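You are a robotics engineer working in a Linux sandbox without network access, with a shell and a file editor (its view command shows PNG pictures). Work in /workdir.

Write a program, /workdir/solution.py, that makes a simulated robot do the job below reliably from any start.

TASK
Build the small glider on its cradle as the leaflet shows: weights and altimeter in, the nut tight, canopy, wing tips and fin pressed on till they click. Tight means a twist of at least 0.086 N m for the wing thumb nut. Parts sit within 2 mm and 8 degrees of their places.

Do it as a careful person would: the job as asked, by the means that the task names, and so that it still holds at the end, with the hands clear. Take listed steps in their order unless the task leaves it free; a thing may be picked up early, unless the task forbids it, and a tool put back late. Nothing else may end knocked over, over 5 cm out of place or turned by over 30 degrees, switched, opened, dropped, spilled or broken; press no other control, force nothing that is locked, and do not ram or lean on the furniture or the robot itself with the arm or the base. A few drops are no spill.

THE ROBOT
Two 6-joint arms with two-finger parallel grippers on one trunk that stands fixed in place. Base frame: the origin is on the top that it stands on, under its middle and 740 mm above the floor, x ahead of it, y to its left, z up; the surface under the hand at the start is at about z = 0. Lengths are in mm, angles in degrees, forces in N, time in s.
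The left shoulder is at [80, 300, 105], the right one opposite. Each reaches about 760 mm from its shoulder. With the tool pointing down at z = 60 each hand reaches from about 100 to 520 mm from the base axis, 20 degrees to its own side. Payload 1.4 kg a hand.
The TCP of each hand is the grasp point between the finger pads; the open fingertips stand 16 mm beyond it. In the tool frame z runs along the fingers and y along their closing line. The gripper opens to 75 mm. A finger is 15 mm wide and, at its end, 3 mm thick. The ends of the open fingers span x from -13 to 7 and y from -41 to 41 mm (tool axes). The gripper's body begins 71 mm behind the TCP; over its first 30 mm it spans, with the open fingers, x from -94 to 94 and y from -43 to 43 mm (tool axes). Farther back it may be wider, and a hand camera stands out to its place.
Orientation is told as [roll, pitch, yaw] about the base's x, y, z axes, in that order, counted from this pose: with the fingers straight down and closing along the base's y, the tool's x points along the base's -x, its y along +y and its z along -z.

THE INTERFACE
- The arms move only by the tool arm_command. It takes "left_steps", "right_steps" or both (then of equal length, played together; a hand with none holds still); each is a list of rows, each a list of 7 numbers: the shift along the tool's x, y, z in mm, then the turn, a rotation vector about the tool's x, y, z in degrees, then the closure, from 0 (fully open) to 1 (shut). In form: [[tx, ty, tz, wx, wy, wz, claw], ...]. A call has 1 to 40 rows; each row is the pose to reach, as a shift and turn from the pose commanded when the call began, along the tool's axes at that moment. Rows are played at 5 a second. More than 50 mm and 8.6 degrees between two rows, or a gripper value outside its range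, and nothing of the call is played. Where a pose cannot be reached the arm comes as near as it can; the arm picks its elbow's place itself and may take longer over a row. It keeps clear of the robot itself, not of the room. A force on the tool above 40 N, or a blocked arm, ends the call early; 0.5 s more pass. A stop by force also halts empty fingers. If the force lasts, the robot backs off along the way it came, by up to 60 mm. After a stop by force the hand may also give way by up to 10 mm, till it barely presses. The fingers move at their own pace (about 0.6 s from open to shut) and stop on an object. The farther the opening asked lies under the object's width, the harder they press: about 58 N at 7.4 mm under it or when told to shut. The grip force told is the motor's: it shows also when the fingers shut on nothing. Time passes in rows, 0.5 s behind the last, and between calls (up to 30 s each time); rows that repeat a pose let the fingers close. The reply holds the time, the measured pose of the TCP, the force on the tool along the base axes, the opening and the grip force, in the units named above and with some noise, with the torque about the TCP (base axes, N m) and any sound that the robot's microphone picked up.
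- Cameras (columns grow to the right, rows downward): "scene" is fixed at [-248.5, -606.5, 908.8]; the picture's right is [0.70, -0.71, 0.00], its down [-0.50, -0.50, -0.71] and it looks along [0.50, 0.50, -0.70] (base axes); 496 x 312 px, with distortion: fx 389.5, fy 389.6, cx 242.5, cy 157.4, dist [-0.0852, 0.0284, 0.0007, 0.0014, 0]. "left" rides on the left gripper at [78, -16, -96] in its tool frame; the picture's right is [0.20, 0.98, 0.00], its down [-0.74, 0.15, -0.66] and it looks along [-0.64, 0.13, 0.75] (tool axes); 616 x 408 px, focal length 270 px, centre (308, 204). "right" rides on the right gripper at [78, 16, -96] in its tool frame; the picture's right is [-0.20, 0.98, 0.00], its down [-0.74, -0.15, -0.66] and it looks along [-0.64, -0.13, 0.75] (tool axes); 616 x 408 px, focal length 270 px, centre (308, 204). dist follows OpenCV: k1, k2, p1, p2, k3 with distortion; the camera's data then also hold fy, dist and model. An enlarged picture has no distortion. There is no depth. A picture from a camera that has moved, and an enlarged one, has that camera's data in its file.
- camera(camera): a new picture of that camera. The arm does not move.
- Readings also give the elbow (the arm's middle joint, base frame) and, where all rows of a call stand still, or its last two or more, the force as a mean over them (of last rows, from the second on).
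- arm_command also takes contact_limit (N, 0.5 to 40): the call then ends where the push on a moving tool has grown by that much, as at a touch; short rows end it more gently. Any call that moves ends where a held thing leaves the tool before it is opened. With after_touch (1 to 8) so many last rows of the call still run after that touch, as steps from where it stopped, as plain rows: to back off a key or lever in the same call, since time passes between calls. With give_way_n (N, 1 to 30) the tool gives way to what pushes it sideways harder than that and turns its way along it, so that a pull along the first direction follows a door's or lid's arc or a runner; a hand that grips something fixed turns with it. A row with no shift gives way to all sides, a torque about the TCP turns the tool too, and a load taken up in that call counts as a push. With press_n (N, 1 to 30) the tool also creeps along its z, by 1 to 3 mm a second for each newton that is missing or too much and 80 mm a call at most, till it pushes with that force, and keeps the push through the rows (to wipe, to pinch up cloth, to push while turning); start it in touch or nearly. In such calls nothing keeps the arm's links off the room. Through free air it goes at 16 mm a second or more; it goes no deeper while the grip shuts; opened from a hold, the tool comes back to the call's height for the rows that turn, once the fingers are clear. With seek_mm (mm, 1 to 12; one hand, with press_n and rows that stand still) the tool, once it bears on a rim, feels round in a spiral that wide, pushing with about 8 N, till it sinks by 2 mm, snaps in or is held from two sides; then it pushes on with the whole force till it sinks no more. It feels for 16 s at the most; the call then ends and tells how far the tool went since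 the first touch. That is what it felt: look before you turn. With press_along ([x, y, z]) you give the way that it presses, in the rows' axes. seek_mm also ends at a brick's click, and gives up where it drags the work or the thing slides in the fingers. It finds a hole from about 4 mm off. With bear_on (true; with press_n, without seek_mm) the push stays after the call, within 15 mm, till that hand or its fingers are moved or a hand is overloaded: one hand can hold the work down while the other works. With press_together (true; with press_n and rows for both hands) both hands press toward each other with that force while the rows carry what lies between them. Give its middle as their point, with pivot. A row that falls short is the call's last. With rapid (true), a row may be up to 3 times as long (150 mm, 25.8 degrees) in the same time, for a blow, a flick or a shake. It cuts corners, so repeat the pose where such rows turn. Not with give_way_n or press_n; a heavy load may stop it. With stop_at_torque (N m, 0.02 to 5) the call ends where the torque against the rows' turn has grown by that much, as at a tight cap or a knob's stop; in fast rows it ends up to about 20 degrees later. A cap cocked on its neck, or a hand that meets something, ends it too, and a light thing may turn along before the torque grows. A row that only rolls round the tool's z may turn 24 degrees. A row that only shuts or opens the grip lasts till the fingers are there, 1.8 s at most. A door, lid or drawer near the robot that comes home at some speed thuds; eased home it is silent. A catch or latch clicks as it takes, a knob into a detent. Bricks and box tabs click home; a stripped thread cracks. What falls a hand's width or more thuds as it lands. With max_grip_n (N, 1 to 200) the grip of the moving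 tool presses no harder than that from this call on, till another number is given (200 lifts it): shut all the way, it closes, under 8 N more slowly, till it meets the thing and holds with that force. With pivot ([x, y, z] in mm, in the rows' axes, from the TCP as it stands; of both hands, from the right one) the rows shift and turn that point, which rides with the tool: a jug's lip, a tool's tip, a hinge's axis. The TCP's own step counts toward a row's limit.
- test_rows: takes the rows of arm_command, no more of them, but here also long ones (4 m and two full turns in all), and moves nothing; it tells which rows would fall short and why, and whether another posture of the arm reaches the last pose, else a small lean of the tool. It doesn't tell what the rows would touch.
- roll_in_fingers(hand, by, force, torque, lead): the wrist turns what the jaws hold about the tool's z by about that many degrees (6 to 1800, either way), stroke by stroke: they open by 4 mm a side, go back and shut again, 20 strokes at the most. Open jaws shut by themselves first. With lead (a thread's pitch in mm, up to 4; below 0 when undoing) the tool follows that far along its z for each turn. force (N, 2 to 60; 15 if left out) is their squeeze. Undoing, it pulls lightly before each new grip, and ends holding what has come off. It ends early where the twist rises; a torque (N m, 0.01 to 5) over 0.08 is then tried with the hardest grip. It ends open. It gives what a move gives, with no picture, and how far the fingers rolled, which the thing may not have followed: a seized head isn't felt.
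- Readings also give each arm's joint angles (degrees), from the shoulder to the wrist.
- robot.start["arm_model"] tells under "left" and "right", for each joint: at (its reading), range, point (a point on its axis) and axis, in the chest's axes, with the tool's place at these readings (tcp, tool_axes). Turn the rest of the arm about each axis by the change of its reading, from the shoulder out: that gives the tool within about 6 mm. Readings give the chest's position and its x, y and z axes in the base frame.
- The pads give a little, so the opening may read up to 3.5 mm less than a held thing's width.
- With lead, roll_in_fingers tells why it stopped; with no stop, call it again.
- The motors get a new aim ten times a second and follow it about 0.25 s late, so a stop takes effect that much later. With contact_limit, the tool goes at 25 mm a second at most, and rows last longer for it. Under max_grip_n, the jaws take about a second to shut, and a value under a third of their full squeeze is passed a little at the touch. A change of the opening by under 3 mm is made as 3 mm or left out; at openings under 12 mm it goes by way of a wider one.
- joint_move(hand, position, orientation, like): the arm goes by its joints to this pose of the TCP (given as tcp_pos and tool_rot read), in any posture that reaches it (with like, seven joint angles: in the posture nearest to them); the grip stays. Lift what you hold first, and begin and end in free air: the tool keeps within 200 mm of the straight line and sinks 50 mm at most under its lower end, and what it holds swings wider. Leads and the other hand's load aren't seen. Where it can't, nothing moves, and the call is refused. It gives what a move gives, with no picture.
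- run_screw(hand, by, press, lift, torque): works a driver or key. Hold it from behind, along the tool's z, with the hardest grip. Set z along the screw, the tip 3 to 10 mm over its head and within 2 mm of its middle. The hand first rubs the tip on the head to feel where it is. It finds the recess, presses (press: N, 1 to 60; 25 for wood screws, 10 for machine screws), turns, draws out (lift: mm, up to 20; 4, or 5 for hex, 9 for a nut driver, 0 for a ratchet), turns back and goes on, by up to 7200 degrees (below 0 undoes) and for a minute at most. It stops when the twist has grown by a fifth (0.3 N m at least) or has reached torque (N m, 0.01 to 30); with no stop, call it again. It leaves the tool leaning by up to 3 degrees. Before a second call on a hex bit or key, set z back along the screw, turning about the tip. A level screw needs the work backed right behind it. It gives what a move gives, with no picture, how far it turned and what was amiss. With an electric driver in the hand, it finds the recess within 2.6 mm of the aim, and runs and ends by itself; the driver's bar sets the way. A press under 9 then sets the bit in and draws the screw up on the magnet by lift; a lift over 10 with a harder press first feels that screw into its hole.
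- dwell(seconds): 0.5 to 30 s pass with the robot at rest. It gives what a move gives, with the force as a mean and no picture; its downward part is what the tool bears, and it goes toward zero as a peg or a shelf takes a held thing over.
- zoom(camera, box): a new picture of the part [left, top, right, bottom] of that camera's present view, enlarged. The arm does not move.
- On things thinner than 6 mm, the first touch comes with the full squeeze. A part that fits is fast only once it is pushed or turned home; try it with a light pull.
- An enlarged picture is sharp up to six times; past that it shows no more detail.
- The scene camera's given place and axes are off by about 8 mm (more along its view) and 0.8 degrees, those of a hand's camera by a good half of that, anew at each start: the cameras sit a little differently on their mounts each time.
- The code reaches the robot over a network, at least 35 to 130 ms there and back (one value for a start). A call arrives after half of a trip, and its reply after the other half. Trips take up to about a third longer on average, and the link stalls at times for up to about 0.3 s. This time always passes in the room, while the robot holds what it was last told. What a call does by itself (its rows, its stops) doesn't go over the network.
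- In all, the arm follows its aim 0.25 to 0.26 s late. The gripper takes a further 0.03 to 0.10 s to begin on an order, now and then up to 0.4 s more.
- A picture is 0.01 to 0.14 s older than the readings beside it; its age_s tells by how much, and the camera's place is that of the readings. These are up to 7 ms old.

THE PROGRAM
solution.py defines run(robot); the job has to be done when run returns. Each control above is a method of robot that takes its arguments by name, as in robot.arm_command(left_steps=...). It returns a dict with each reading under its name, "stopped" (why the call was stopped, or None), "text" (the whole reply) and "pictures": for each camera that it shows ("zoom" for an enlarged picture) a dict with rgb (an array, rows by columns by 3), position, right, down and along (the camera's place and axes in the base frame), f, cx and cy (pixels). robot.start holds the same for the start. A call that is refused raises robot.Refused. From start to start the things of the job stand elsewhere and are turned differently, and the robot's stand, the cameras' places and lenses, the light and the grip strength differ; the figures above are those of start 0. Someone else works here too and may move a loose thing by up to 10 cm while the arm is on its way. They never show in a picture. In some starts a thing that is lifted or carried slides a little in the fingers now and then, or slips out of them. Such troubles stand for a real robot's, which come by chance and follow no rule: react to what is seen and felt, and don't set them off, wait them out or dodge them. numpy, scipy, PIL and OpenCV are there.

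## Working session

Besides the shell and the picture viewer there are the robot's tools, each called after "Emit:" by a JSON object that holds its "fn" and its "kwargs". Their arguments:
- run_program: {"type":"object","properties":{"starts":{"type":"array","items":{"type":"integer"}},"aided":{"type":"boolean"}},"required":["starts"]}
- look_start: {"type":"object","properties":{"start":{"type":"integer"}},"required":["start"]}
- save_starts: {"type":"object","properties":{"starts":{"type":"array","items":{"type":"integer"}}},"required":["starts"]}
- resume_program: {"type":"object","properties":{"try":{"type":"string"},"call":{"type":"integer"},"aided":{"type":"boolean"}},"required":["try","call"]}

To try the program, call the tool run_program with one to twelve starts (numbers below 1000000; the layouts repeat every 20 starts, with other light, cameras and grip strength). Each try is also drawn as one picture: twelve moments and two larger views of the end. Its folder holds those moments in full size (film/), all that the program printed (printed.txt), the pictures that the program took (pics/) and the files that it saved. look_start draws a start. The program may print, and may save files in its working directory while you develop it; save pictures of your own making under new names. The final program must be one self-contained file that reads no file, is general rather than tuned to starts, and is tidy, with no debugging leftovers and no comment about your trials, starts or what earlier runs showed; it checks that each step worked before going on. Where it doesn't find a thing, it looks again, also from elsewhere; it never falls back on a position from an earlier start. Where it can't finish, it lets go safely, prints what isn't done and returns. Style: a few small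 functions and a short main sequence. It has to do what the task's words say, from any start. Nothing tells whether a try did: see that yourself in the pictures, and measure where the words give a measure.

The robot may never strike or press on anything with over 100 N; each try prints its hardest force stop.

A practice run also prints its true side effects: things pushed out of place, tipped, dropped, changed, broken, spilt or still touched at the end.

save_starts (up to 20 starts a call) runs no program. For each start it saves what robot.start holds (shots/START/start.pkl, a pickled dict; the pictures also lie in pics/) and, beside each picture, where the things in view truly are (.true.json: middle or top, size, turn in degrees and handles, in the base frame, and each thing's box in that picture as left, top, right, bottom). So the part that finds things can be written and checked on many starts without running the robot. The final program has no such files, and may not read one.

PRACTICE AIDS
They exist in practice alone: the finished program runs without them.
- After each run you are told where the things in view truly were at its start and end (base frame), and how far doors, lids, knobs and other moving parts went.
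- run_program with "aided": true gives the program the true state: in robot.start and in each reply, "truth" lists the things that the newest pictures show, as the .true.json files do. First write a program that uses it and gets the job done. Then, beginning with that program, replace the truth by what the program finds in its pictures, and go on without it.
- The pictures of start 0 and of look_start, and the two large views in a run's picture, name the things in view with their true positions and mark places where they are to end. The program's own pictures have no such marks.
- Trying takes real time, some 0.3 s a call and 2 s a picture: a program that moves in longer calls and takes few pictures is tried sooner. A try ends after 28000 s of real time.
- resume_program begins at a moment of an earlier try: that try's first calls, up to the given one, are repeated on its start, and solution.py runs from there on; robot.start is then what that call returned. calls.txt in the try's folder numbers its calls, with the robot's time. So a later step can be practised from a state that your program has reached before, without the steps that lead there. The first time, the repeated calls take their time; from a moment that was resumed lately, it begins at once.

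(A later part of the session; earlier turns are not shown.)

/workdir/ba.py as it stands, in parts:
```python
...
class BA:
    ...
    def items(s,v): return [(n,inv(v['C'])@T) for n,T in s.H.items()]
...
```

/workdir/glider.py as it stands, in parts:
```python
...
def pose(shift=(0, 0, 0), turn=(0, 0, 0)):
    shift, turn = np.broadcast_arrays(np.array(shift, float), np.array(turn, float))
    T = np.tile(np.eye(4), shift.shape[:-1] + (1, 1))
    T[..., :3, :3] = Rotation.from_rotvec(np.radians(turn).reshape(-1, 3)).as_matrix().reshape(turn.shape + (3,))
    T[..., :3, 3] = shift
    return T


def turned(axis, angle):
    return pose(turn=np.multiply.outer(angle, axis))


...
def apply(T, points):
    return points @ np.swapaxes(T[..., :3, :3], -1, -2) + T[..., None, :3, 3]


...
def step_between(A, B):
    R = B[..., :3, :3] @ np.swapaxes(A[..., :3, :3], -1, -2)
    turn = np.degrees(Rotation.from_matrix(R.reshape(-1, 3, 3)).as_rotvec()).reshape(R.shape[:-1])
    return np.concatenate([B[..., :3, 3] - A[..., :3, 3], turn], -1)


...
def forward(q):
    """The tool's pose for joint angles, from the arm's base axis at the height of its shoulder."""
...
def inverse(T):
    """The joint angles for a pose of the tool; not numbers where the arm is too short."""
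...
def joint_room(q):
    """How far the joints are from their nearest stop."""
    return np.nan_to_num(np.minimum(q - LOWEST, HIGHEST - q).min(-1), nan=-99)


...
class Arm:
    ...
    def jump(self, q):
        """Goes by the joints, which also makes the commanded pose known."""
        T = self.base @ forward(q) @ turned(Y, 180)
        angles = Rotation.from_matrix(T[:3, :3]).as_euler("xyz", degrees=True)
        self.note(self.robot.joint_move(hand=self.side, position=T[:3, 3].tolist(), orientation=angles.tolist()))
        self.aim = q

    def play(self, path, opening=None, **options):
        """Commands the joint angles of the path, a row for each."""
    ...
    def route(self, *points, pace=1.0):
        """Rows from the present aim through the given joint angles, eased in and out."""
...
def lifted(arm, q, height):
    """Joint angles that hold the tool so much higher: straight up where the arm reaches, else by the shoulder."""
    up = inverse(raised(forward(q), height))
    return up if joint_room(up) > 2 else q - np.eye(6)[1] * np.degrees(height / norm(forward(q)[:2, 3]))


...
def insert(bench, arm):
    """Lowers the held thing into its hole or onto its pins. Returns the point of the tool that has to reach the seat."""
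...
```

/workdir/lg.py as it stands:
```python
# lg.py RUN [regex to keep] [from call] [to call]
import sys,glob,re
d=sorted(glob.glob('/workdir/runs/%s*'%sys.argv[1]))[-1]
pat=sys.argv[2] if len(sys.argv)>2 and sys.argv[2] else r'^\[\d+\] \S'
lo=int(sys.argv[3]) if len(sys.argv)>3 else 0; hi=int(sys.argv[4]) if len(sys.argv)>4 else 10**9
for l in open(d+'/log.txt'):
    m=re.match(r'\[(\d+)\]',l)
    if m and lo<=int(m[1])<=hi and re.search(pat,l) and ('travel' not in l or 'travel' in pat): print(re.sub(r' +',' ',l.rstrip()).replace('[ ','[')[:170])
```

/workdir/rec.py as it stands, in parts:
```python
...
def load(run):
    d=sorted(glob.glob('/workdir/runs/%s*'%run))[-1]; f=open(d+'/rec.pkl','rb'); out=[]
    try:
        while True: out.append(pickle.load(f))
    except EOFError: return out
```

```bash
cd /workdir; python lg.py 030 '.' 566 700 | cut -c1-170
```

```text
[566] plan tailplane 3.7 0.5 2.6 0.6 0.5
[570] look #105 r trust 0.96 [0.5 -2.9 -1. 0.4 0.1 -0. ]
[570] hover 0 [-1.91 9.19 -0.04 2.91 -2.88 0.85] above 28.3 lead [-0.13 0.5 -0.34 0.1 -0.02 -0.02]
[571] hover 1 [0.05 0.08 -0.01 0.13 -0.11 -0.15] above -9.8 lead [-0.12 -0.01 -0.08 -0.13 0.01 0.05]
[572] hover 2 [-0.74 -0.52 -0.01 -0.16 0.32 -0.01] above -8.0 lead [-0.13 -0.26 -0.22 0.07 -0.04 0.07]
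[573] hover 3 [-0.2 -0.57 -0.01 -0.16 0.15 0.11] above -5.4 lead [-0.14 -0.4 -0.38 0.28 -0.07 0.01]
[574] hover 4 [-0.68 0.45 -0.01 0.09 0.1 0. ] above -1.8 lead [-0.12 -0.48 -0.31 0.22 -0.11 0.06]
[576] look #106 r trust 0.97 [-1.1 1.7 -0.2 0.1 0.1 0.2]
[576] hover 0 [0.48 -2.2 -0.01 0.18 0.13 -0.22] above 1.8 lead [-0.12 -0.48 -0.31 0.22 -0.11 0.06]
[577] hover 1 [0.62 0.87 -0.01 0.15 -0.2 -0.05] above -1.7 lead [-0.11 -0.53 -0.29 0.09 -0.07 0.08]
[578] hover 2 [-0.29 -0.25 -0.01 0.06 -0.11 -0.04] above -0.1 lead [-0.1 -0.66 -0.02 -0.1 -0.05 0.1 ]
[578] dip above 13.9 [-1.2 -1.3 -13.9 -1. 0.8 -0. ] [0.7 1.7 -0.4] [-0.09 -0.85 0.39 -0.39 -0.01 0.12]
[579] dip above 12.5 [-1.5 -1.8 -12.5 -1.1 1. -0. ] [-0.8 -1.1 -0.4] [-0.11 0.62 -0.14 0.26 -0.07 0.08]
[580] dip above 1.2 [0.8 -1.6 -1.2 -0. -0.1 -0.2] [-1.2 0. 0. ] [-0.24 0.33 0.7 -0.56 0.06 0.09]
[581] dip above 0.4 [0.1 -1.3 -0.4 -0. -0. -0. ] [0.4 0.7 1. ] [-0.19 0.59 0.38 -0.22 -0.05 0.01]
[582] gap 47.0 48
[585] look #107 r trust 0.94 [-0. -0.5 0.4 0. -0.1 -0. ] tailp:0.98/337 grip [-0.6 -0.3 0.5 0.6 -0.2 -0.6]
[585] CHECKPOINT held9_0
[587] look #108 l trust 0.81 [0. 0.9 -0. -0. -0. 0.2]
[587] hover 0 [-90.46 -230.09 -0.01 -15.6 -16.03 -38.34] above 67.0 lead [0.03 0.37 0.34 -0.37 0.04 0.19]
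[588] hover 1 [-86.07 -226.44 -0. -12.26 -12.47 -37.94] above 45.2 lead [-2. 2. -0.54 -2. 0.78 0.47]
[589] hover 2 [-88.41 -211.36 -0. -10.28 -10.67 -35.71] above 41.9 lead [-2. 2. -1.72 -2. 1.26 0.72]
[590] hover 3 [-87.94 -210.22 -0. -9.48 -10.54 -34.93] above 39.1 lead [-2. 2. -2. -2. 1.42 0.72]
[591] hover 4 [-88.25 -209.98 -0. -9. -10.62 -34.58] above 38.2 lead [-2. 2. -2. -2. 1.36 0.56]
[592] hover 5 [-88.15 -210.07 -0. -9.15 -10.48 -34.95] above 38.2 lead [-2. 2. -2. -2. 1.44 0.56]
[593] dip above 46.0 [-86.1 -210.9 -46. -3.5 -3.8 -35.2] [0.2 0.8 -0.4] [-36.75 15.03 -5.9 -17.97 2.05 0.77]
[594] dip above 22.8 [-85.5 -206.8 -22.8 -4.5 -6. -34.6] [-2. -1.3 5.5] [-36.39 19.16 -8.27 -15.4 1.31 0.81]
[595] dip above 11.4 [-93.5 -200.9 -11.4 -3.3 -5.6 -34.2] [-3.3 -1.8 8.2] [-36.39 21.02 -9.65 -11.49 0.55 0.72]
[596] press 9 [-0.4 -1.2 -1.8] [-80.34 433.75 113.64]
[596] CHECKPOINT steady9
[596] seat [(np.float64(0.7), 0), (np.float64(0.7), 3), (np.float64(0.7), 6), (np.float64(0.8), 9)]
[599] look #109 r trust 0.94 [-0.6 1.4 0.1 0. -0. 0.2] tailp:0.98/330 grip [0. -0.1 0.1 0.3 0.2 0. ]
[599] hover 0 [0.57 -2.46 -0.02 1.71 -2.9 -0.02] above 25.1 lead [-0.1 0.34 -0.02 -0.1 -0.05 0.1 ]
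[600] hover 1 [0.41 -1.15 0. 0.11 -0.23 -0.13] above -7.3 lead [-0.16 -0.18 0.35 -0.37 -0.06 0.1 ]
[601] hover 2 [0.39 0.09 -0. -0.1 -0.06 0.19] above -4.9 lead [-0.15 -0.29 0.13 -0.22 -0.03 0. ]
[602] hover 3 [-0.37 0.92 -0. 0.07 0.17 0.21] above -5.6 lead [-0.12 -0.41 -0.11 -0.03 -0.09 -0.05]
[603] hover 4 [1.28 1. -0.01 0.13 -0.27 -0.05] above 1.5 lead [-0.1 -0.32 -0.1 -0.2 -0.1 -0. ]
[604] hover 5 [-0.06 0.8 -0. -0.09 0.14 0.02] above -1.6 lead [-0.06 -0.25 -0.34 -0.05 -0.07 0.03]
[606] look #110 r trust 0.92 [0.9 0. -0. -0.1 0. -0.1] tailp:0.97/377 grip [-0. 0. 0.1 0.1 -0.2 -0.2]
[606] hover 0 [-1.1 0.54 -0. -0.13 0.29 0.08] above -1.9 lead [-0.06 -0.25 -0.34 -0.05 -0.07 0.03]
[607] hover 1 [-0.2 -0.33 -0. -0.13 0.3 -0.02] above -1.9 lead [-0.07 -0.17 -0.64 0.23 -0.06 0.03]
[609] look #111 r trust 0.93 [0.5 -0.7 0. 0. -0. -0.1] tailp:0.97/375 grip [-0. 0. 0. -0. -0. -0.]
[609] hover 0 [-0.73 0.72 -0. -0.23 0.3 0.09] above -1.7 lead [-0.07 -0.17 -0.64 0.23 -0.06 0.03]
[610] hover 1 [-0.36 0.77 -0.01 -0.1 -0.19 0.14] above 4.1 lead [-0.01 -0.04 -0.53 0.14 -0. 0.02]
[611] hover 2 [0.99 -0.49 -0. 0.2 -0.01 -0.02] above 1.4 lead [-0.07 0.1 -0.63 0.16 -0.09 -0.02]
[612] hover 3 [-0.61 -0.36 -0.01 0.05 0.08 -0.05] above 3.1 lead [-0.09 0.17 -0.47 0.1 -0.11 -0.01]
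[613] hover 4 [-0.39 0.02 -0.01 -0.02 0.03 -0.07] above 4.1 lead [-0.08 0.32 -0.36 0.04 -0.1 0.04]
[614] hover 5 [0.87 0.23 -0. 0.02 -0.12 0.15] above -0.9 lead [-0.08 0.39 -0.55 0.12 -0.11 -0.04]
[617] look #112 r trust 0.91 [0.2 -0.3 0.1 0. 0. -0. ] tailp:0.96/377 grip [-0. -0. 0. 0. -0. -0.1]
[617] hover 0 [-0.8 0.54 -0. -0.05 0.29 -0.01] above -2.1 lead [-0.06 0.41 -0.76 0.32 -0.13 -0.02]
[618] hover 1 [0.08 0.08 -0. 0.02 -0.02 0.06] above -0.4 lead [-0.07 0.41 -0.79 0.34 -0.14 -0.05]
[618] dip above 9.6 [-0.2 -0. -9.6 -0.2 0.7 0.1] [-0.2 -0.1 -0.8] [-0.07 0.43 -0.83 0.37 -0.16 -0.1 ]
[619] dip above 6.6 [-0.8 -0.1 -6.6 -0.2 0.6 0.1] [-2.1 -0.2 -0.8] [-0.04 1.3 -1.11 0.78 -0.13 -0.16]
[620] dip above 0.4 [-0.2 -0.8 -0.4 -0. -0.1 0.1] [-0.8 0. 0.8] [-0.13 1.43 -1.32 0.99 -0.13 -0.27]
[620] sink above 6.4 push 0.0 [-0.2 -0.8 -6.4 -0. -0.1 0.1] [-0.8 0. 0.8] [-0.13 1.43 -1.32 0.99 -0.13 -0.27]
[621] sink above 1.7 push 0.0 [-0.9 -0.6 -1.7 -0.5 -0.2 0.1] [-4.9 -2.1 0.8] [0.09 1.06 0.05 -0.09 0.41 -0.13]
[622] sink above 1.7 push 0.0 [-0.4 -2.1 -1.7 -0.7 -0.2 -0. ] [1.1 -0.4 3.1] [-0.02 1.17 -0.22 0.19 0.59 -0.22]
[623] sink above 1.1 push 2.5 [-0.4 -1.3 -1.1 -0.6 -0.3 -0.1] [-0.3 0. 4.8] [0.04 1.88 0.51 0.51 1.64 -0.04]
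[624] sink above -0.3 push 5.0 [-0.3 -1.7 0.3 -0.4 -0.3 0.1] [3.1 0. 8.5] [-0.07 2.81 0.68 1.49 2.45 -0.42]
[626] look #113 r trust 0.90 [0.2 -0.4 1.9 0.2 -0. -0.1] tailp:0.99/323 grip [-0.1 -0.1 0.2 -0. -0.1 -0.1]
[626] insert [0.59 1.07 3.61 0.8 0. -0.16]
[626] CHECKPOINT in9
[634] look #114 r trust 0.95 [-1. -0.1 -2.3 -0.3 0. 0.1]
[634] seated [0.39 0.86 0.04 0.03 -0.09 -0.24]
[634] CHECKPOINT done9
[634] plan fin 1.4 0.2 1.0 0.2 0.2
[638] look #115 r trust 0.88 [1.3 -0.1 0.3 -0. 0.1 -0.1]
[638] hover 0 [-2.57 -6.22 -0.4 -4.74 -20.57 -3.5 ] above 34.0 lead [-0.07 1.41 -0.79 0.34 -0.14 -0.05]
[639] hover 1 [-2.53 -6.02 -0.39 -4.57 -20.26 -3.48] above 33.2 lead [-0.62 -2. 2. -2. 0.43 0.69]
[640] hover 2 [-2.53 -6.05 -0.39 -4.71 -20.26 -3.5 ] above 33.2 lead [-1.12 -2. 2. -2. 1.06 1.47]
[641] hover 3 [-2.53 -6.05 -0.39 -4.7 -20.22 -3.5 ] above 33.1 lead [-1.63 -2. 2. -2. 1.69 2. ]
[642] hover 4 [-2.53 -6.05 -0.39 -4.7 -20.22 -3.5 ] above 33.1 lead [-2. -2. 2. -2. 2. 2.]
[643] hover 5 [-2.53 -6.05 -0.39 -4.7 -20.22 -3.5 ] above 33.1 lead [-2. -2. 2. -2. 2. 2.]
[646] look #116 r trust 0.89 [-0.1 -0.1 0.1 0. -0. -0. ]
[646] hover 0 [-2.74 -6.08 -0.39 -4.72 -20.25 -3.46] above 37.2 lead [-2. -2. 2. -2. 2. 2.]
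[647] hover 1 [-2.74 -6. -0.39 -4.74 -20.25 -3.46] above 37.2 lead [-2. -2. 2. -2. 2. 2.]
[648] hover 2 [-2.74 -6. -0.39 -4.74 -20.25 -3.46] above 37.2 lead [-2. -2. 2. -2. 2. 2.]
[649] hover 3 [-2.74 -5.99 -0.39 -4.72 -20.32 -3.47] above 37.1 lead [-2. -2. 2. -2. 2. 2.]
[650] hover 4 [-2.63 -5.99 -0.39 -4.73 -20.33 -3.47] above 37.1 lead [-2. -2. 2. -2. 2. 2.]
[651] hover 5 [-2.63 -5.99 -0.39 -4.73 -20.33 -3.47] above 37.1 lead [-2. -2. 2. -2. 2. 2.]
[652] dip above 51.0 [-9.4 -4.9 -51. -0.7 -0.3 -3.6] [0.5 0.7 1.4] [-3.26 -11.05 14.89 -11.94 3.56 3.92]
[654] dip above 50.9 [-9.3 -4. -50.9 -0.7 -0.3 -3.3] [-0.1 0. 0.7] [-2.97 8.13 14.87 -11.92 3.56 3.92]
[656] dip above 50.8 [-9.2 -4. -50.8 -0.7 -0.3 -3.2] [-0.3 0.9 -0.1] [-2.99 30.36 14.83 -11.9 3.51 3.81]
[658] dip above 50.7 [-9.2 -4. -50.7 -0.7 -0.3 -3.2] [-0.1 1.2 0.9] [-2.95 62.9 14.81 -11.88 3.52 3.85]
```

```bash
cd /workdir; cat rec.py; python - <<'EOF'
import rec, numpy as np
np.set_printoptions(precision=1,suppress=True,linewidth=200)
d=rec.load('030')[1:]
for n in (585,586,588,635,636,639):
    name,k,r=d[n-567]
    print(n,name,[ (a,len(v) if hasattr(v,'__len__') else v) for a,v in k.items()])
    print(r['text'][:1200] if n in(586,636) else [l for l in r['text'].split('\n') if 'joint' in l or 'tcp' in l or 'short' in l])
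EOF
python lg.py 030 'travel' 566 700
```

```text
import pickle,glob
def load(run):
    d=sorted(glob.glob('/workdir/runs/%s*'%run))[-1]; f=open(d+'/rec.pkl','rb'); out=[]
    try:
        while True: out.append(pickle.load(f))
    except EOFError: return out
585 zoom [('camera', 5), ('box', 4)]
[]
586 arm_command [('left_steps', 17)]
clock: 938.3
left_tcp_pos: [343.0, 183.8, 160.0]
left_tool_rot: [-1.2, -21.7, -22.2]
left_force: [0.2, -0.2, -0.3]
left_moment: [-0.01, 0.03, 0.01]
left_finger_gap: 0.0
left_finger_force: 40.9
left_joint angles: [21.6, -2.7, 0.0, 99.5, 61.5, 88.5, -0.6]
left_elbow: [67.1, 297.2, 369.0]
left hand out of reach, approached as far as the arm can: row 7 (row 7: the arm would meet the other arm; short by 20.0 mm and 4.0 degrees)
right_tcp_pos: [422.6, 171.0, 84.8]
right_tool_rot: [-1.5, -43.6, 92.4]
right_force: [-0.4, -0.5, 0.6]
right_moment: [0.0, -0.02, 0.01]
right_finger_gap: 47.0
right_finger_force: 57.5
right_joint angles: [47.0, 56.6, 0.0, 36.7, 51.9, 61.8, -35.8]
right_elbow: [223.8, -123.9, 251.1]
left joints allow a turn about the tool's z of: [120.0, -120.0]
chest position: [-0.0, 0.0, 105.1]
chest axes: [[1.0, 0.0, 0.0], [0.0, 1.0, 0.0], [0.0, 0.0, 1.0]]
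588 arm_command [('left_steps', 17)]
['left_tcp_pos: [342.0, 178.8, 138.3]', 'left_joint angles: [22.4, -3.4, 0.0, 105.2, 55.9, 88.4, -0.2]', 'right_tcp_pos: [422.6, 171.1, 84.6]', 'right_joint angles: [47.0, 56.6, 0.0, 36.7, 51.9, 61.8, -35.8]', "left joints allow a turn about the tool's z of: [120.0, -120.0]"]
635 arm_command [('left_steps', 12)]
['left_tcp_pos: [250.6, 372.4, 188.1]', 'left_joint angles: [-24.3, -10.7, 0.0, 99.0, 83.8, 84.9, -3.1]', 'right_tcp_pos: [522.0, -53.0, 113.5]', 'right_joint angles: [19.6, 51.0, 0.0, 38.2, 73.6, 49.5, -64.3]', "left joints allow a turn about the tool's z of: [120.0, -130.0]"]
636 arm_command [('right_steps', 18)]
clock: 1028.5
left_tcp_pos: [250.6, 372.3, 188.1]
left_tool_rot: [-4.7, -8.2, 21.1]
left_force: [0.1, 1.1, 0.9]
left_moment: [-0.01, -0.01, 0.0]
left_finger_gap: 0.0
left_finger_force: 40.7
left_joint angles: [-24.2, -10.7, 0.0, 99.0, 83.8, 84.9, -3.1]
left_elbow: [33.1, 288.1, 364.0]
right_tcp_pos: [236.1, -315.5, 108.9]
right_tool_rot: [2.5, -27.0, 3.4]
right_force: [0.6, 0.5, 1.6]
right_moment: [0.03, 0.05, 0.05]
right_finger_gap: 21.1
right_finger_force: 0.1
right_joint angles: [-10.1, -37.4, 0.0, 134.6, 57.0, 81.5, -12.1]
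right_elbow: [-78.1, -274.9, 314.9]
right hand out of reach, approached as far as the arm can: row 15 (row 15: the arm would meet the robot's body; short by 15.0 mm and 3.0 degrees)
right joints allow a turn about the tool's z of: [150.0, -120.0]
chest position: [-0.0, 0.0, 105.1]
chest axes: [[1.0, 0.0, 0.0], [0.0, 1.0, 0.0], [0.0, 0.0, 1.0]]
639 arm_command [('right_steps', 14)]
['left_tcp_pos: [250.6, 372.2, 188.0]', 'left_joint angles: [-24.2, -10.8, 0.0, 99.0, 83.8, 84.9, -3.1]', 'right_tcp_pos: [236.1, -315.7, 108.1]', 'right_joint angles: [-10.1, -37.4, 0.0, 134.8, 56.8, 81.5, -12.1]', "right hand out of reach, approached as far as the arm can: row 1 (row 1: the arm would meet the robot's body; short by 8.0 mm and 1.0 degrees)", "right joints allow a turn about the tool's z of: [150.0, -120.0]"]
[566] travel right 1 0.0
[585] travel left 1 0.0
[596] travel right 9 -0.1
[634] travel left 1 0.0
[635] travel right 1 -0.3
```

View /workdir/runs/030_start0/film.png

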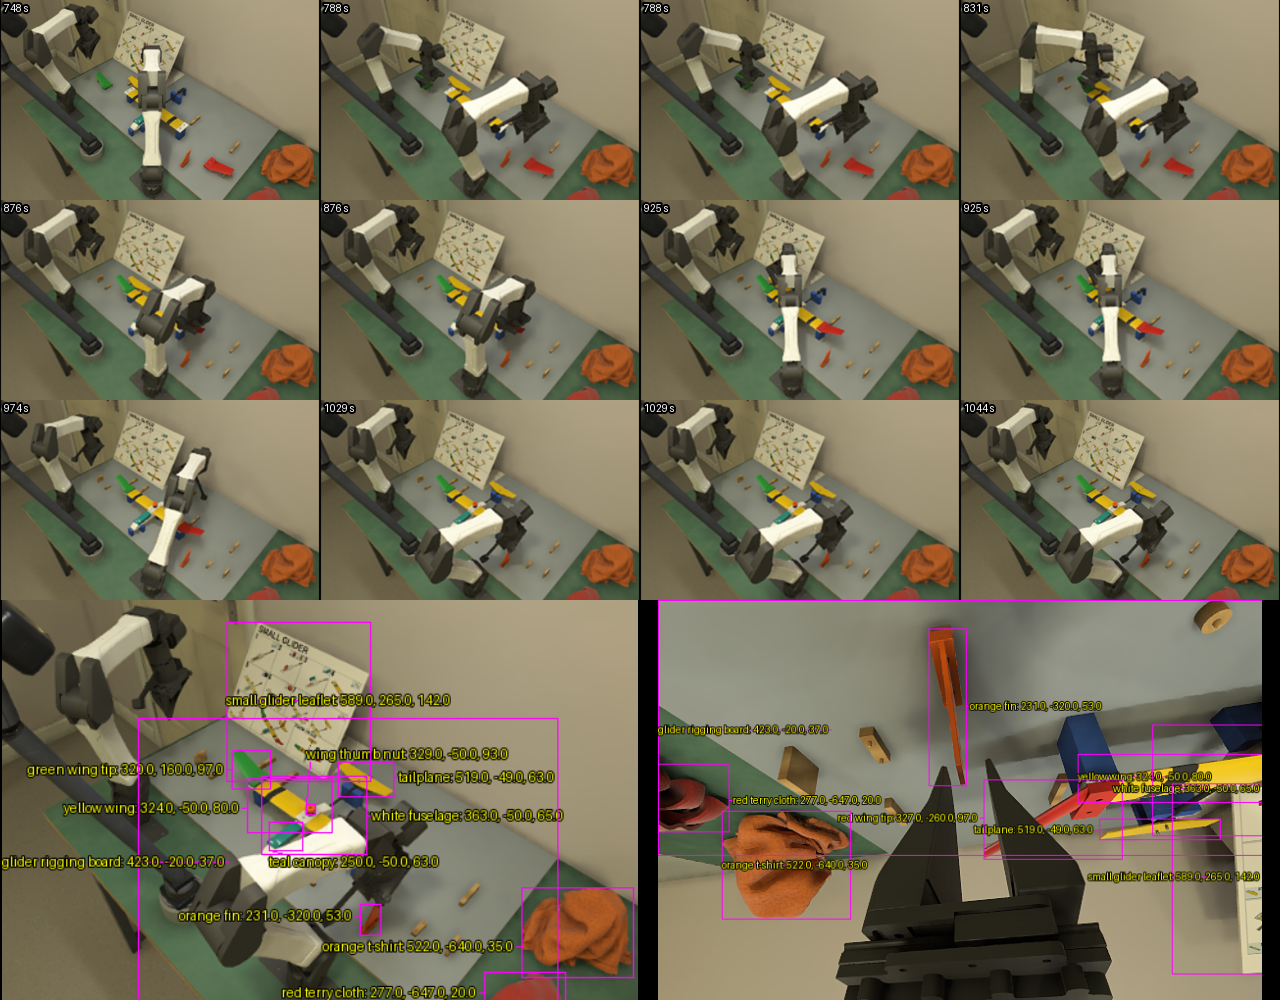

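```bash
cd /workdir; cat > solution.py <<'EOF'
import sys; sys.path.insert(0,'/workdir')
from glider import *
import re
def run(robot):
    out=[]
    for side in ('right','left'):
        arm=Arm(robot,side)
        arm.play(arm.route(lifted(arm, arm.q, 60)))
        arm.jump(np.array([0,-8,88,82,90,0.]))
        rng=np.random.default_rng(1)
        for k in range(260 if side=='right' else 80):
            z=rng.uniform(-85,120); lean=rng.uniform(-25,55); roll=rng.uniform(-25,25)*(k%2); yaw=rng.choice([0,1,1])*rng.uniform(-110,110); b=rng.uniform(-40,40)
            rs=np.linspace(300,66,40)
            T=turned(Z,b)@pose(np.c_[rs,0*rs,0*rs+z])@turned(Y,-lean)@turned(X,roll)@turned(Z,yaw)@turned(Y,180)
            rows=step_between(np.eye(4),inv(forward(arm.aim))@T)
            try: r=robot.test_rows(**{side+'_steps':np.c_[rows,np.zeros(40)].tolist()})
            except robot.Refused as e: print(e); continue
            if k<3: print(r['text'][:600])
            out.append((side,T,r['text']))
    pickle.dump(out,open('selfc.pkl','wb'))
EOF
```

```text
(no output)
```

Emit:
{"fn": "run_program", "kwargs": {"starts": [0]}}

```text
start 0: the program ran to its end; ended at 19 s after 344 calls; force stops 0; side effects: none; picture: runs/031_start0/film.png
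truly, at the start (base frame, mm): brass nose weight middle [149.0, -9.0, 13.0], turned 120.0 degrees; brass nose weight middle [352.0, 239.0, 22.0], turned 31.0 degrees; altimeter middle [297.0, 216.0, 22.0], turned 158.0 degrees; yellow wing middle [443.0, -315.0, 29.0], turned -90.0 degrees; black wing washer middle [228.0, -160.0, 22.0], turned -90.0 degrees; tailplane middle [423.0, 170.0, 25.0], turned -90.0 degrees; teal canopy middle [225.0, 24.0, 20.0], turned 65.0 degrees; wing thumb nut middle [347.0, -355.0, 16.0], turned 64.0 degrees; green wing tip middle [298.0, 322.0, 38.0], turned -90.0 degrees; red wing tip middle [298.0, -437.0, 38.0], turned -90.0 degrees; orange fin middle [231.0, -320.0, 53.0], turned -90.0 degrees; small glider leaflet middle [589.0, 265.0, 142.0], turned -90.0 degrees; white fuselage middle [363.0, -50.0, 65.0], turned -90.0 degrees; glider rigging board middle [423.0, -20.0, 37.0], turned -90.0 degrees; orange t-shirt middle [522.0, -640.0, 35.0], its own corners (two of the hem, then the upper outer ends) [[441.0, -635.0, 2.0], [517.0, -617.0, 1.0], [538.0, -738.0, 1.0], [461.0, -567.0, 3.0]], the middle of its top edge [614.0, -693.0, 2.0], 17% lying open; red terry cloth middle [277.0, -647.0, 20.0], its own corners [[267.0, -621.0, 3.0], [381.0, -622.0, 3.0], [390.0, -650.0, 3.0], [195.0, -580.0, 3.0]], 26% lying open
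truly, at the end (base frame, mm): brass nose weight middle [149.0, -9.0, 13.0], turned 120.0 degrees; brass nose weight middle [352.0, 239.0, 22.0], turned 31.0 degrees; altimeter middle [297.0, 216.0, 22.0], turned 158.0 degrees; yellow wing middle [443.0, -315.0, 29.0], turned -90.0 degrees; tailplane middle [423.0, 170.0, 25.0], turned -90.0 degrees; teal canopy middle [225.0, 24.0, 20.0], turned 65.0 degrees; wing thumb nut middle [347.0, -355.0, 16.0], turned 64.0 degrees; green wing tip middle [298.0, 322.0, 38.0], turned -90.0 degrees; red wing tip middle [298.0, -437.0, 38.0], turned -90.0 degrees; orange fin middle [231.0, -320.0, 53.0], turned -90.0 degrees; white fuselage middle [363.0, -50.0, 65.0], turned -90.0 degrees; small glider leaflet middle [589.0, 265.0, 142.0], turned -90.0 degrees; glider rigging board middle [423.0, -20.0, 37.0], turned -90.0 degrees; red terry cloth middle [277.0, -647.0, 20.0], its own corners [[267.0, -621.0, 3.0], [381.0, -622.0, 3.0], [390.0, -650.0, 3.0], [195.0, -580.0, 3.0]], 26% lying open; orange t-shirt middle [522.0, -640.0, 35.0], its own corners (two of the hem, then the upper outer ends) [[441.0, -635.0, 2.0], [517.0, -617.0, 1.0], [538.0, -738.0, 1.0], [461.0, -567.0, 3.0]], the middle of its top edge [614.0, -693.0, 2.0], 17% lying open
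right hand would fall short: row 31, 32, 33, 34, 35, 36, 37, 38, 39, 40 (row 31: the arm would meet the robot's body; short by 8.0 mm and 0.0 degrees; no clear posture reaches the last pose from here)
right hand would fall short: row 22, 23, 24, 25, 26, 27, 28, 29, 30, 31, 32, 33, 34, 35, 36, 37, 38, 39, 40 (row 22: joint 4 at its end (1 is at the shoulder); short by 8.0 mm and 0.0 degrees; no clear posture reaches the last pose from here)
right hand would fall short: row 40 (row 40: the arm would meet the robot's body; short by 4.0 mm and 0.0 degrees; no clear posture reaches the last pose from here; it does with the tool turned by [-14.0, -4.0, 0.0] degrees about the base axes)
left hand would fall short: row 21, 22, 23, 24, 25, 26, 27, 28, 29, 30, 31, 32, 33, 34, 35, 36, 37, 38, 39, 40 (row 21: the arm would meet the robot's body; short by 7.0 mm and 0.0 degrees; no clear posture reaches the last pose from here)
left hand would fall short: row 22, 23, 24, 25, 26, 27, 28, 29, 30, 31, 32, 33, 34, 35, 36, 37, 38, 39, 40 (row 22: joint 4 at its end (1 is at the shoulder); short by 8.0 mm and 0.0 degrees; no clear posture reaches the last pose from here)
every row is in reach
```

```bash
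cd /workdir; cat > sc.py <<'EOF'
from glider import *
import re, collections
D=pickle.load(open('runs/031_start0/selfc.pkl','rb'))
why=collections.Counter(); hit=[]; free=[]
for side,T,txt in D:
    m=re.search(r'\(row (\d+): ([^;]*);',txt)
    k=int(m[1])-1 if m else 40
    why[m[2] if m else 'ok']+=1
    if k==0: continue
    free+= [(side,t) for t in T[:k]]
    if m and 'meet' in m[2]: hit.append((side,T[k],m[2]))
print(why)
def pts(side,T):
    s=1 if side=='right' else -1
    q=inverse(T); B=turned(Z,-q[0])@T
    return q, apply(B,np.array([[78,16*s,-96],[0,0,0]]))
if __name__=='__main__':
  rows=sorted([(*pts(s,T),w) for s,T,w in hit],key=lambda r:r[1][0,2])
  for q,p,w in rows[::3]: print(q.round(0),p[0].round(0),p[1].round(0),w[-12:])
EOF
python sc.py
```

```text
Counter({"the arm would meet the robot's body": 184, 'joint 4 at its end (1 is at the shoulder)': 135, 'ok': 13, 'joint 6 at its end (1 is at the shoulder)': 5, 'joint 3 at its end (1 is at the shoulder)': 2, 'joint 4, 6 at its end (1 is at the shoulder)': 1})
[ 51. -44. 166.  12. 118.  17.] [115.  12. -80.] [212. -66. -75.] robot's body
[ 35. -55. 164.  19. 101.   5.] [ 96.  12. -58.] [214. -27. -54.] robot's body
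[-21. -54. 162.  28.  88.   4.] [ 70.  27. -51.] [192.   8. -68.] robot's body
[  2. -58. 160.  26.  90.   0.] [ 86.  16. -39.] [210.   0. -38.] robot's body
[-38. -29. 149.  40.  65. -18.] [ 82. -19. -29.] [171.  58. -72.] robot's body
[-35. -67. 172.  30.  66.  62.] [ 47. 121. -22.] [162. 103. -68.] robot's body
[-23. -74. 169.  42.  59.  50.] [ 13. 107. -17.] [132. 114. -52.] robot's body
[-59. -62. 169.  40.  53.  29.] [  2. 101. -15.] [111. 118. -73.] robot's body
[-11. -45. 152.  31.  90.   0.] [ 94. -16. -14.] [216.   0. -31.] robot's body
[-29. -72. 171.  36.  59.  58.] [ 27. 118. -12.] [145. 117. -52.] robot's body
[ 32. -23. 144.  42.  87. -21.] [ 84. -26.  -7.] [186.  -7. -77.] robot's body
[ 42. -48. 149.  40. 118.  16.] [89. 10. -4.] [186. -69. -11.] robot's body
[-41. -68. 153.  45.  78. -23.] [ 66. -46.   1.] [173.  18.  -3.] robot's body
[ 10. -24. 142.  44.  90.  -0.] [88. 16.  4.] [192.   0. -62.] robot's body
[-18. -24. 142.  46.  90.   4.] [80. 25.  6.] [180.   4. -65.] robot's body
[-23. -74. 169.  42.  59.  50.] [ 23. 125.   8.] [132. 114. -52.] robot's body
[-18. -56. 149.  33.  90.   0.] [ 92. -16.   9.] [216.  -0.  14.] robot's body
[-27. -57. 151.  52.  82.  17.] [32. 60. 12.] [146.  35. -33.] robot's body
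[-28. -25. 145.  67.  92.  92.] [152. 118.  15.] [120.  37. -74.] robot's body
[ 21. -31. 154.  46. 135. -21.] [ 25. -69.  18.] [ 118. -128.  -42.] robot's body
[-28. -25. 145.  67.  92.  92.] [120. 120.  19.] [120.  37. -74.] robot's body
[ -8. -13. 140.  62.  75. -35.] [ 60. -36.  22.] [119.  19. -74.] robot's body
[-45. -14. 145.  65.  85.  62.] [101. 121.  25.] [ 94.  54. -80.] robot's body
[-28. -64. 149.  46.  73.  27.] [42. 60. 27.] [167.  68.  20.] robot's body
[ 37. -15. 137.  55.  90.   0.] [78. 16. 27.] [162.   0. -64.] robot's body
[ 21. -41. 149.  58.  95. -41.] [ 52. -97.  28.] [125. -43. -58.] robot's body
[-15. -19. 133.  83. 110.  81.] [123.  91.  30.] [101. -16. -28.] robot's body
[ 26. -31. 138.  52.  90.   0.] [ 73. -16.  32.] [180.   0. -29.] robot's body
[ 25. -61. 152.  60. 110. -45.] [  5. -95.  36.] [115. -87. -23.] robot's body
[  7. -38. 138.  54.  99.   6.] [65. 18. 38.] [173. -21. -11.] robot's body
[-15.   1. 135.  66.  90.   0.] [72. 16. 41.] [108.   0. -78.] robot's body
[  7. -36. 138.  53.  99.   6.] [ 66. -14.  41.] [179. -21. -11.] robot's body
[-15. -19. 133.  83. 110.  81.] [94. 87. 42.] [101. -16. -28.] robot's body
[  5. -32. 141.  72.  99.  40.] [44. 79. 43.] [ 90.   1. -43.] robot's body
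[ 22. -29. 146.  62. 100. -53.] [ 54. -99.  44.] [116. -63. -58.] robot's body
[ 83. -60. 157.  62. 121. -51.] [ -10. -109.   45.] [  86. -115.  -34.] robot's body
[  8. -11. 135.  64.  90.   0.] [67. 16. 46.] [132.   0. -59.] robot's body
[ 11. -15. 135.  63.  90.   0.] [ 65. -16.  47.] [138.  -0. -53.] robot's body
[ 17. -25. 136.  61.  91. -20.] [ 59. -28.  48.] [149. -18. -37.] robot's body
[ -1. -57. 142.  68. 104. -25.] [ -8. -52.  52.] [105. -58.  -0.] robot's body
[ 24. -28. 139.  77.  87. -78.] [  85. -113.   58.] [102. -35. -38.] robot's body
[ 13. -34. 135.  64.  90.   1.] [45. 18. 62.] [144.   1. -12.] robot's body
[-33. -50. 133.  65.  49. -31.] [40. 10. 63.] [133.  93.  56.] robot's body
[ 22. -56. 134.  61.  90.   0.] [28. 16. 67.] [150.  -0.  45.] robot's body
[-18. -33. 132.  66.  69. -18.] [49.  5. 68.] [148.  48.   6.] robot's body
[ 19. -46. 138.  73.  95. -30.] [  4. -54.  70.] [101. -37.  -6.] robot's body
[-33. -18. 133.  71.  90.  -5.] [47.  5. 72.] [114.  -3. -33.] robot's body
[ -5. -30. 133.  71.  80.  -3.] [36. -9. 74.] [123.  27.  -8.] robot's body
[-60. -30. 132.  74.  68. -23.] [34. -4. 78.] [117.  47.   0.] robot's body
[  4. -42. 137.  78.  88.  18.] [ 1. 57. 80.] [81. 21. -9.] robot's body
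[ 74. -56. 133.  78. 128.   1.] [-24. -29.  83.] [  74. -102.   56.] robot's body
[-48. -37. 136.  81.  90.  14.] [-1. 45. 88.] [71. 11. -8.] robot's body
[-92. -60. 137.  81.  58.   7.] [-50.  63.  93.] [55. 93. 33.] robot's body
[ 14. -24. 131.  85.  87. -64.] [ 68. -99.  94.] [ 98. -30.  -6.] robot's body
[-21. -15. 130.  81.  90.   0.] [41. 16. 99.] [ 90.   0. -14.] robot's body
[-48. -32. 131.  83.  90.  24.] [ 21.  63. 102.] [82. 16.  4.] robot's body
[ 14. -44. 129.  84.  90.   0.] [-17.  16. 104.] [78. -0. 25.] robot's body
[ -5. -21. 130.  82. 100.  12.] [ 28.  -2. 106.] [ 88. -19.  -2.] robot's body
[ 27. -44. 129.  85.  90.   0.] [-20. -16. 109.] [72. -0. 26.] robot's body
[ 39. -41. 131.  88. 130.   1.] [-26. -31. 114.] [  54. -107.   55.] robot's body
[  0. -34. 128.  86.  90.  18.] [ -1.  22. 118.] [77. 13. 21.] robot's body
[ 19. -26. 128.  87.  90.  -0.] [ 12.  16. 122.] [72. -0. 14.] robot's body
```

```bash
cd /workdir; cat > sc2.py <<'EOF'
from sc import *
from scipy.optimize import differential_evolution
def prep(L):
    T=np.array([e[1] for e in L]); s=np.array([1 if e[0]=='right' else -1 for e in L])
    q=inverse(T); B=turned(Z,-q[:,0])@T
    return q,B,s
def seg(p,a,b):
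    t=np.clip(((p-a)*(b-a)).sum(-1)/((b-a)**2).sum(-1),0,1); return norm(p-a-t[...,None]*(b-a),axis=-1)
def feat(q,B,s,c=(78,16,-96),b=(-44,0,-90)):
    cam=np.einsum('nij,nj->ni',B[:,:3],np.c_[np.array(c)*np.c_[s*0+1,s,s*0+1],s*0+1])
    body=B[:,:3]@np.r_[b,1]
    sh=20*X; el=sh+264*np.c_[np.sin(np.radians(q[:,1])),0*s,np.cos(np.radians(q[:,1]))]
    return np.c_[seg(cam,-105*Z,0*Z),seg(cam,sh,el),seg(body,-105*Z,0*Z),seg(body,sh,el),q[:,2]]
H,Fr=prep(hit),prep(free)
ok=joint_room(Fr[0])>0; Fr=[a[ok] for a in Fr]
fh,ff=feat(*H),feat(*Fr)
print('free min',ff.min(0), np.percentile(ff,[.5,2,5],axis=0))
def lost(t):
    miss=((fh[:,:4]>t[:4]).all(1)&(fh[:,4]<t[4])).sum()
    return miss*0.05+((ff[:,:4]<t[:4]).any(1)|(ff[:,4]>t[4])).mean()
r=differential_evolution(lost,[(0,150)]*4+[(120,175)],seed=0,tol=1e-4); print(r.x,r.fun)
for t in [(100,70,0,0,175),(100,70,0,130,175),(100,70,0,0,145),(100,70,0,0,150)]:
    t=np.array(t); m=(fh[:,:4]>t[:4]).all(1)&(fh[:,4]<t[4]); print(t,m.sum(),((ff[:,:4]<t[:4]).any(1)|(ff[:,4]>t[4])).mean())
m=(fh[:,0]>100)&(fh[:,1]>70)
print(np.c_[H[0],fh][m][::2].round(0))
EOF
python sc2.py
```

```text
Counter({"the arm would meet the robot's body": 184, 'joint 4 at its end (1 is at the shoulder)': 135, 'ok': 13, 'joint 6 at its end (1 is at the shoulder)': 5, 'joint 3 at its end (1 is at the shoulder)': 2, 'joint 4, 6 at its end (1 is at the shoulder)': 1})
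free min [ 70.67  47.2  101.15  84.27  75.33] [[ 77.84  52.87 124.4  106.48  82.42]
 [ 85.87  60.58 140.29 123.58  88.61]
 [ 96.2   70.12 156.17 138.43  94.94]]
[ 94.94  51.65  18.11 145.76 152.94] 0.15240109479970143
[100  70   0   0 175] 65 0.08770838517044041
[100  70   0 130 175] 17 0.11122169693953719
[100  70   0   0 145] 28 0.22381189350584724
[100  70   0   0 150] 40 0.17890022393630256
[[ -29.  -72.  171.   36.   59.   58.  139.  134.  126.  107.  171.]
 [ -28.  -51.  152.   56.   79.   53.  140.  132.  134.  116.  152.]
 [  44.  -41.  141.   74.   93.  -85.  169.  159.  134.  117.  141.]
 [  15.  -14.  134.   79.   86.  -48.  123.   96.  157.  138.  134.]
 [ -15.  -19.  133.   83.  110.   81.  156.  141.  154.  135.  133.]
 [ -35.  -67.  172.   30.   66.   62.  148.  141.  134.  115.  172.]
 [ -15.  -56.  160.   59.  120.  114.  180.  161.  104.   86.  160.]
 [ -32.  -88.  161.   58.   68. -111.  160.  144.   96.   79.  161.]
 [ -15.  -40.  129.   84.   87.   49.  166.  142.  162.  146.  129.]
 [  -6.  -75.  145.   66.  107.   89.  169.  158.  129.  118.  145.]
 [ -71.  -72.  148.   61.   71.   28.  102.   98.  132.  119.  148.]
 [ -92.  -60.  137.   81.   58.    7.  124.   78.  142.  132.  137.]
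 [ -13.  -13.  140.   70.   94.   68.  164.  150.  149.  129.  140.]
 [  14.  -24.  131.   85.   87.  -64.  152.  129.  157.  137.  131.]
 [ -34.  -69.  171.   35.   82. -100.  178.  163.  127.  108.  171.]
 [ -56.  -49.  150.   58.   80.   60.  153.  145.  134.  115.  150.]
 [  51.  -44.  166.   12.  118.   17.  116.  125.  183.  163.  166.]
 [  25.  -61.  152.   60.  110.  -45.  102.   98.  123.  106.  152.]
 [  60.  -45.  141.   71.   96.  -59.  132.  122.  138.  121.  141.]
 [  -7.  -59.  143.   68.   68.   44.  149.  138.  138.  124.  143.]
 [  21.  -62.  163.   51.   68.  -87.  134.  126.  109.   90.  163.]
 [ -62.  -61.  158.   54.   72.   44.  119.  116.  116.   98.  158.]
 [  83.  -60.  157.   62.  121.  -51.  118.  112.  104.   87.  157.]
 [ -29.  -72.  171.   36.   59.   58.  121.  118.  126.  107.  171.]
 [ -30.  -53.  152.   58.   78.   51.  106.  102.  129.  111.  152.]
 [ -20.  -15.  135.   79.   87.  -34.  122.   96.  153.  133.  135.]
 [  45.  -42.  141.   75.   93.  -83.  186.  174.  129.  112.  141.]
 [ -23.  -74.  169.   42.   59.   50.  108.  109.  118.  100.  169.]
 [  22.  -29.  146.   62.  100.  -53.  150.  140.  143.  123.  146.]
 [ -28.  -25.  145.   67.   92.   92.  171.  157.  132.  112.  145.]
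 [ -32.  -88.  161.   58.   68. -111.  176.  159.   96.   79.  161.]
 [ -15.  -40.  129.   84.   87.   49.  145.  112.  162.  146.  129.]
 [  -6.  -75.  145.   66.  107.   89.  144.  134.  129.  118.  145.]]
```

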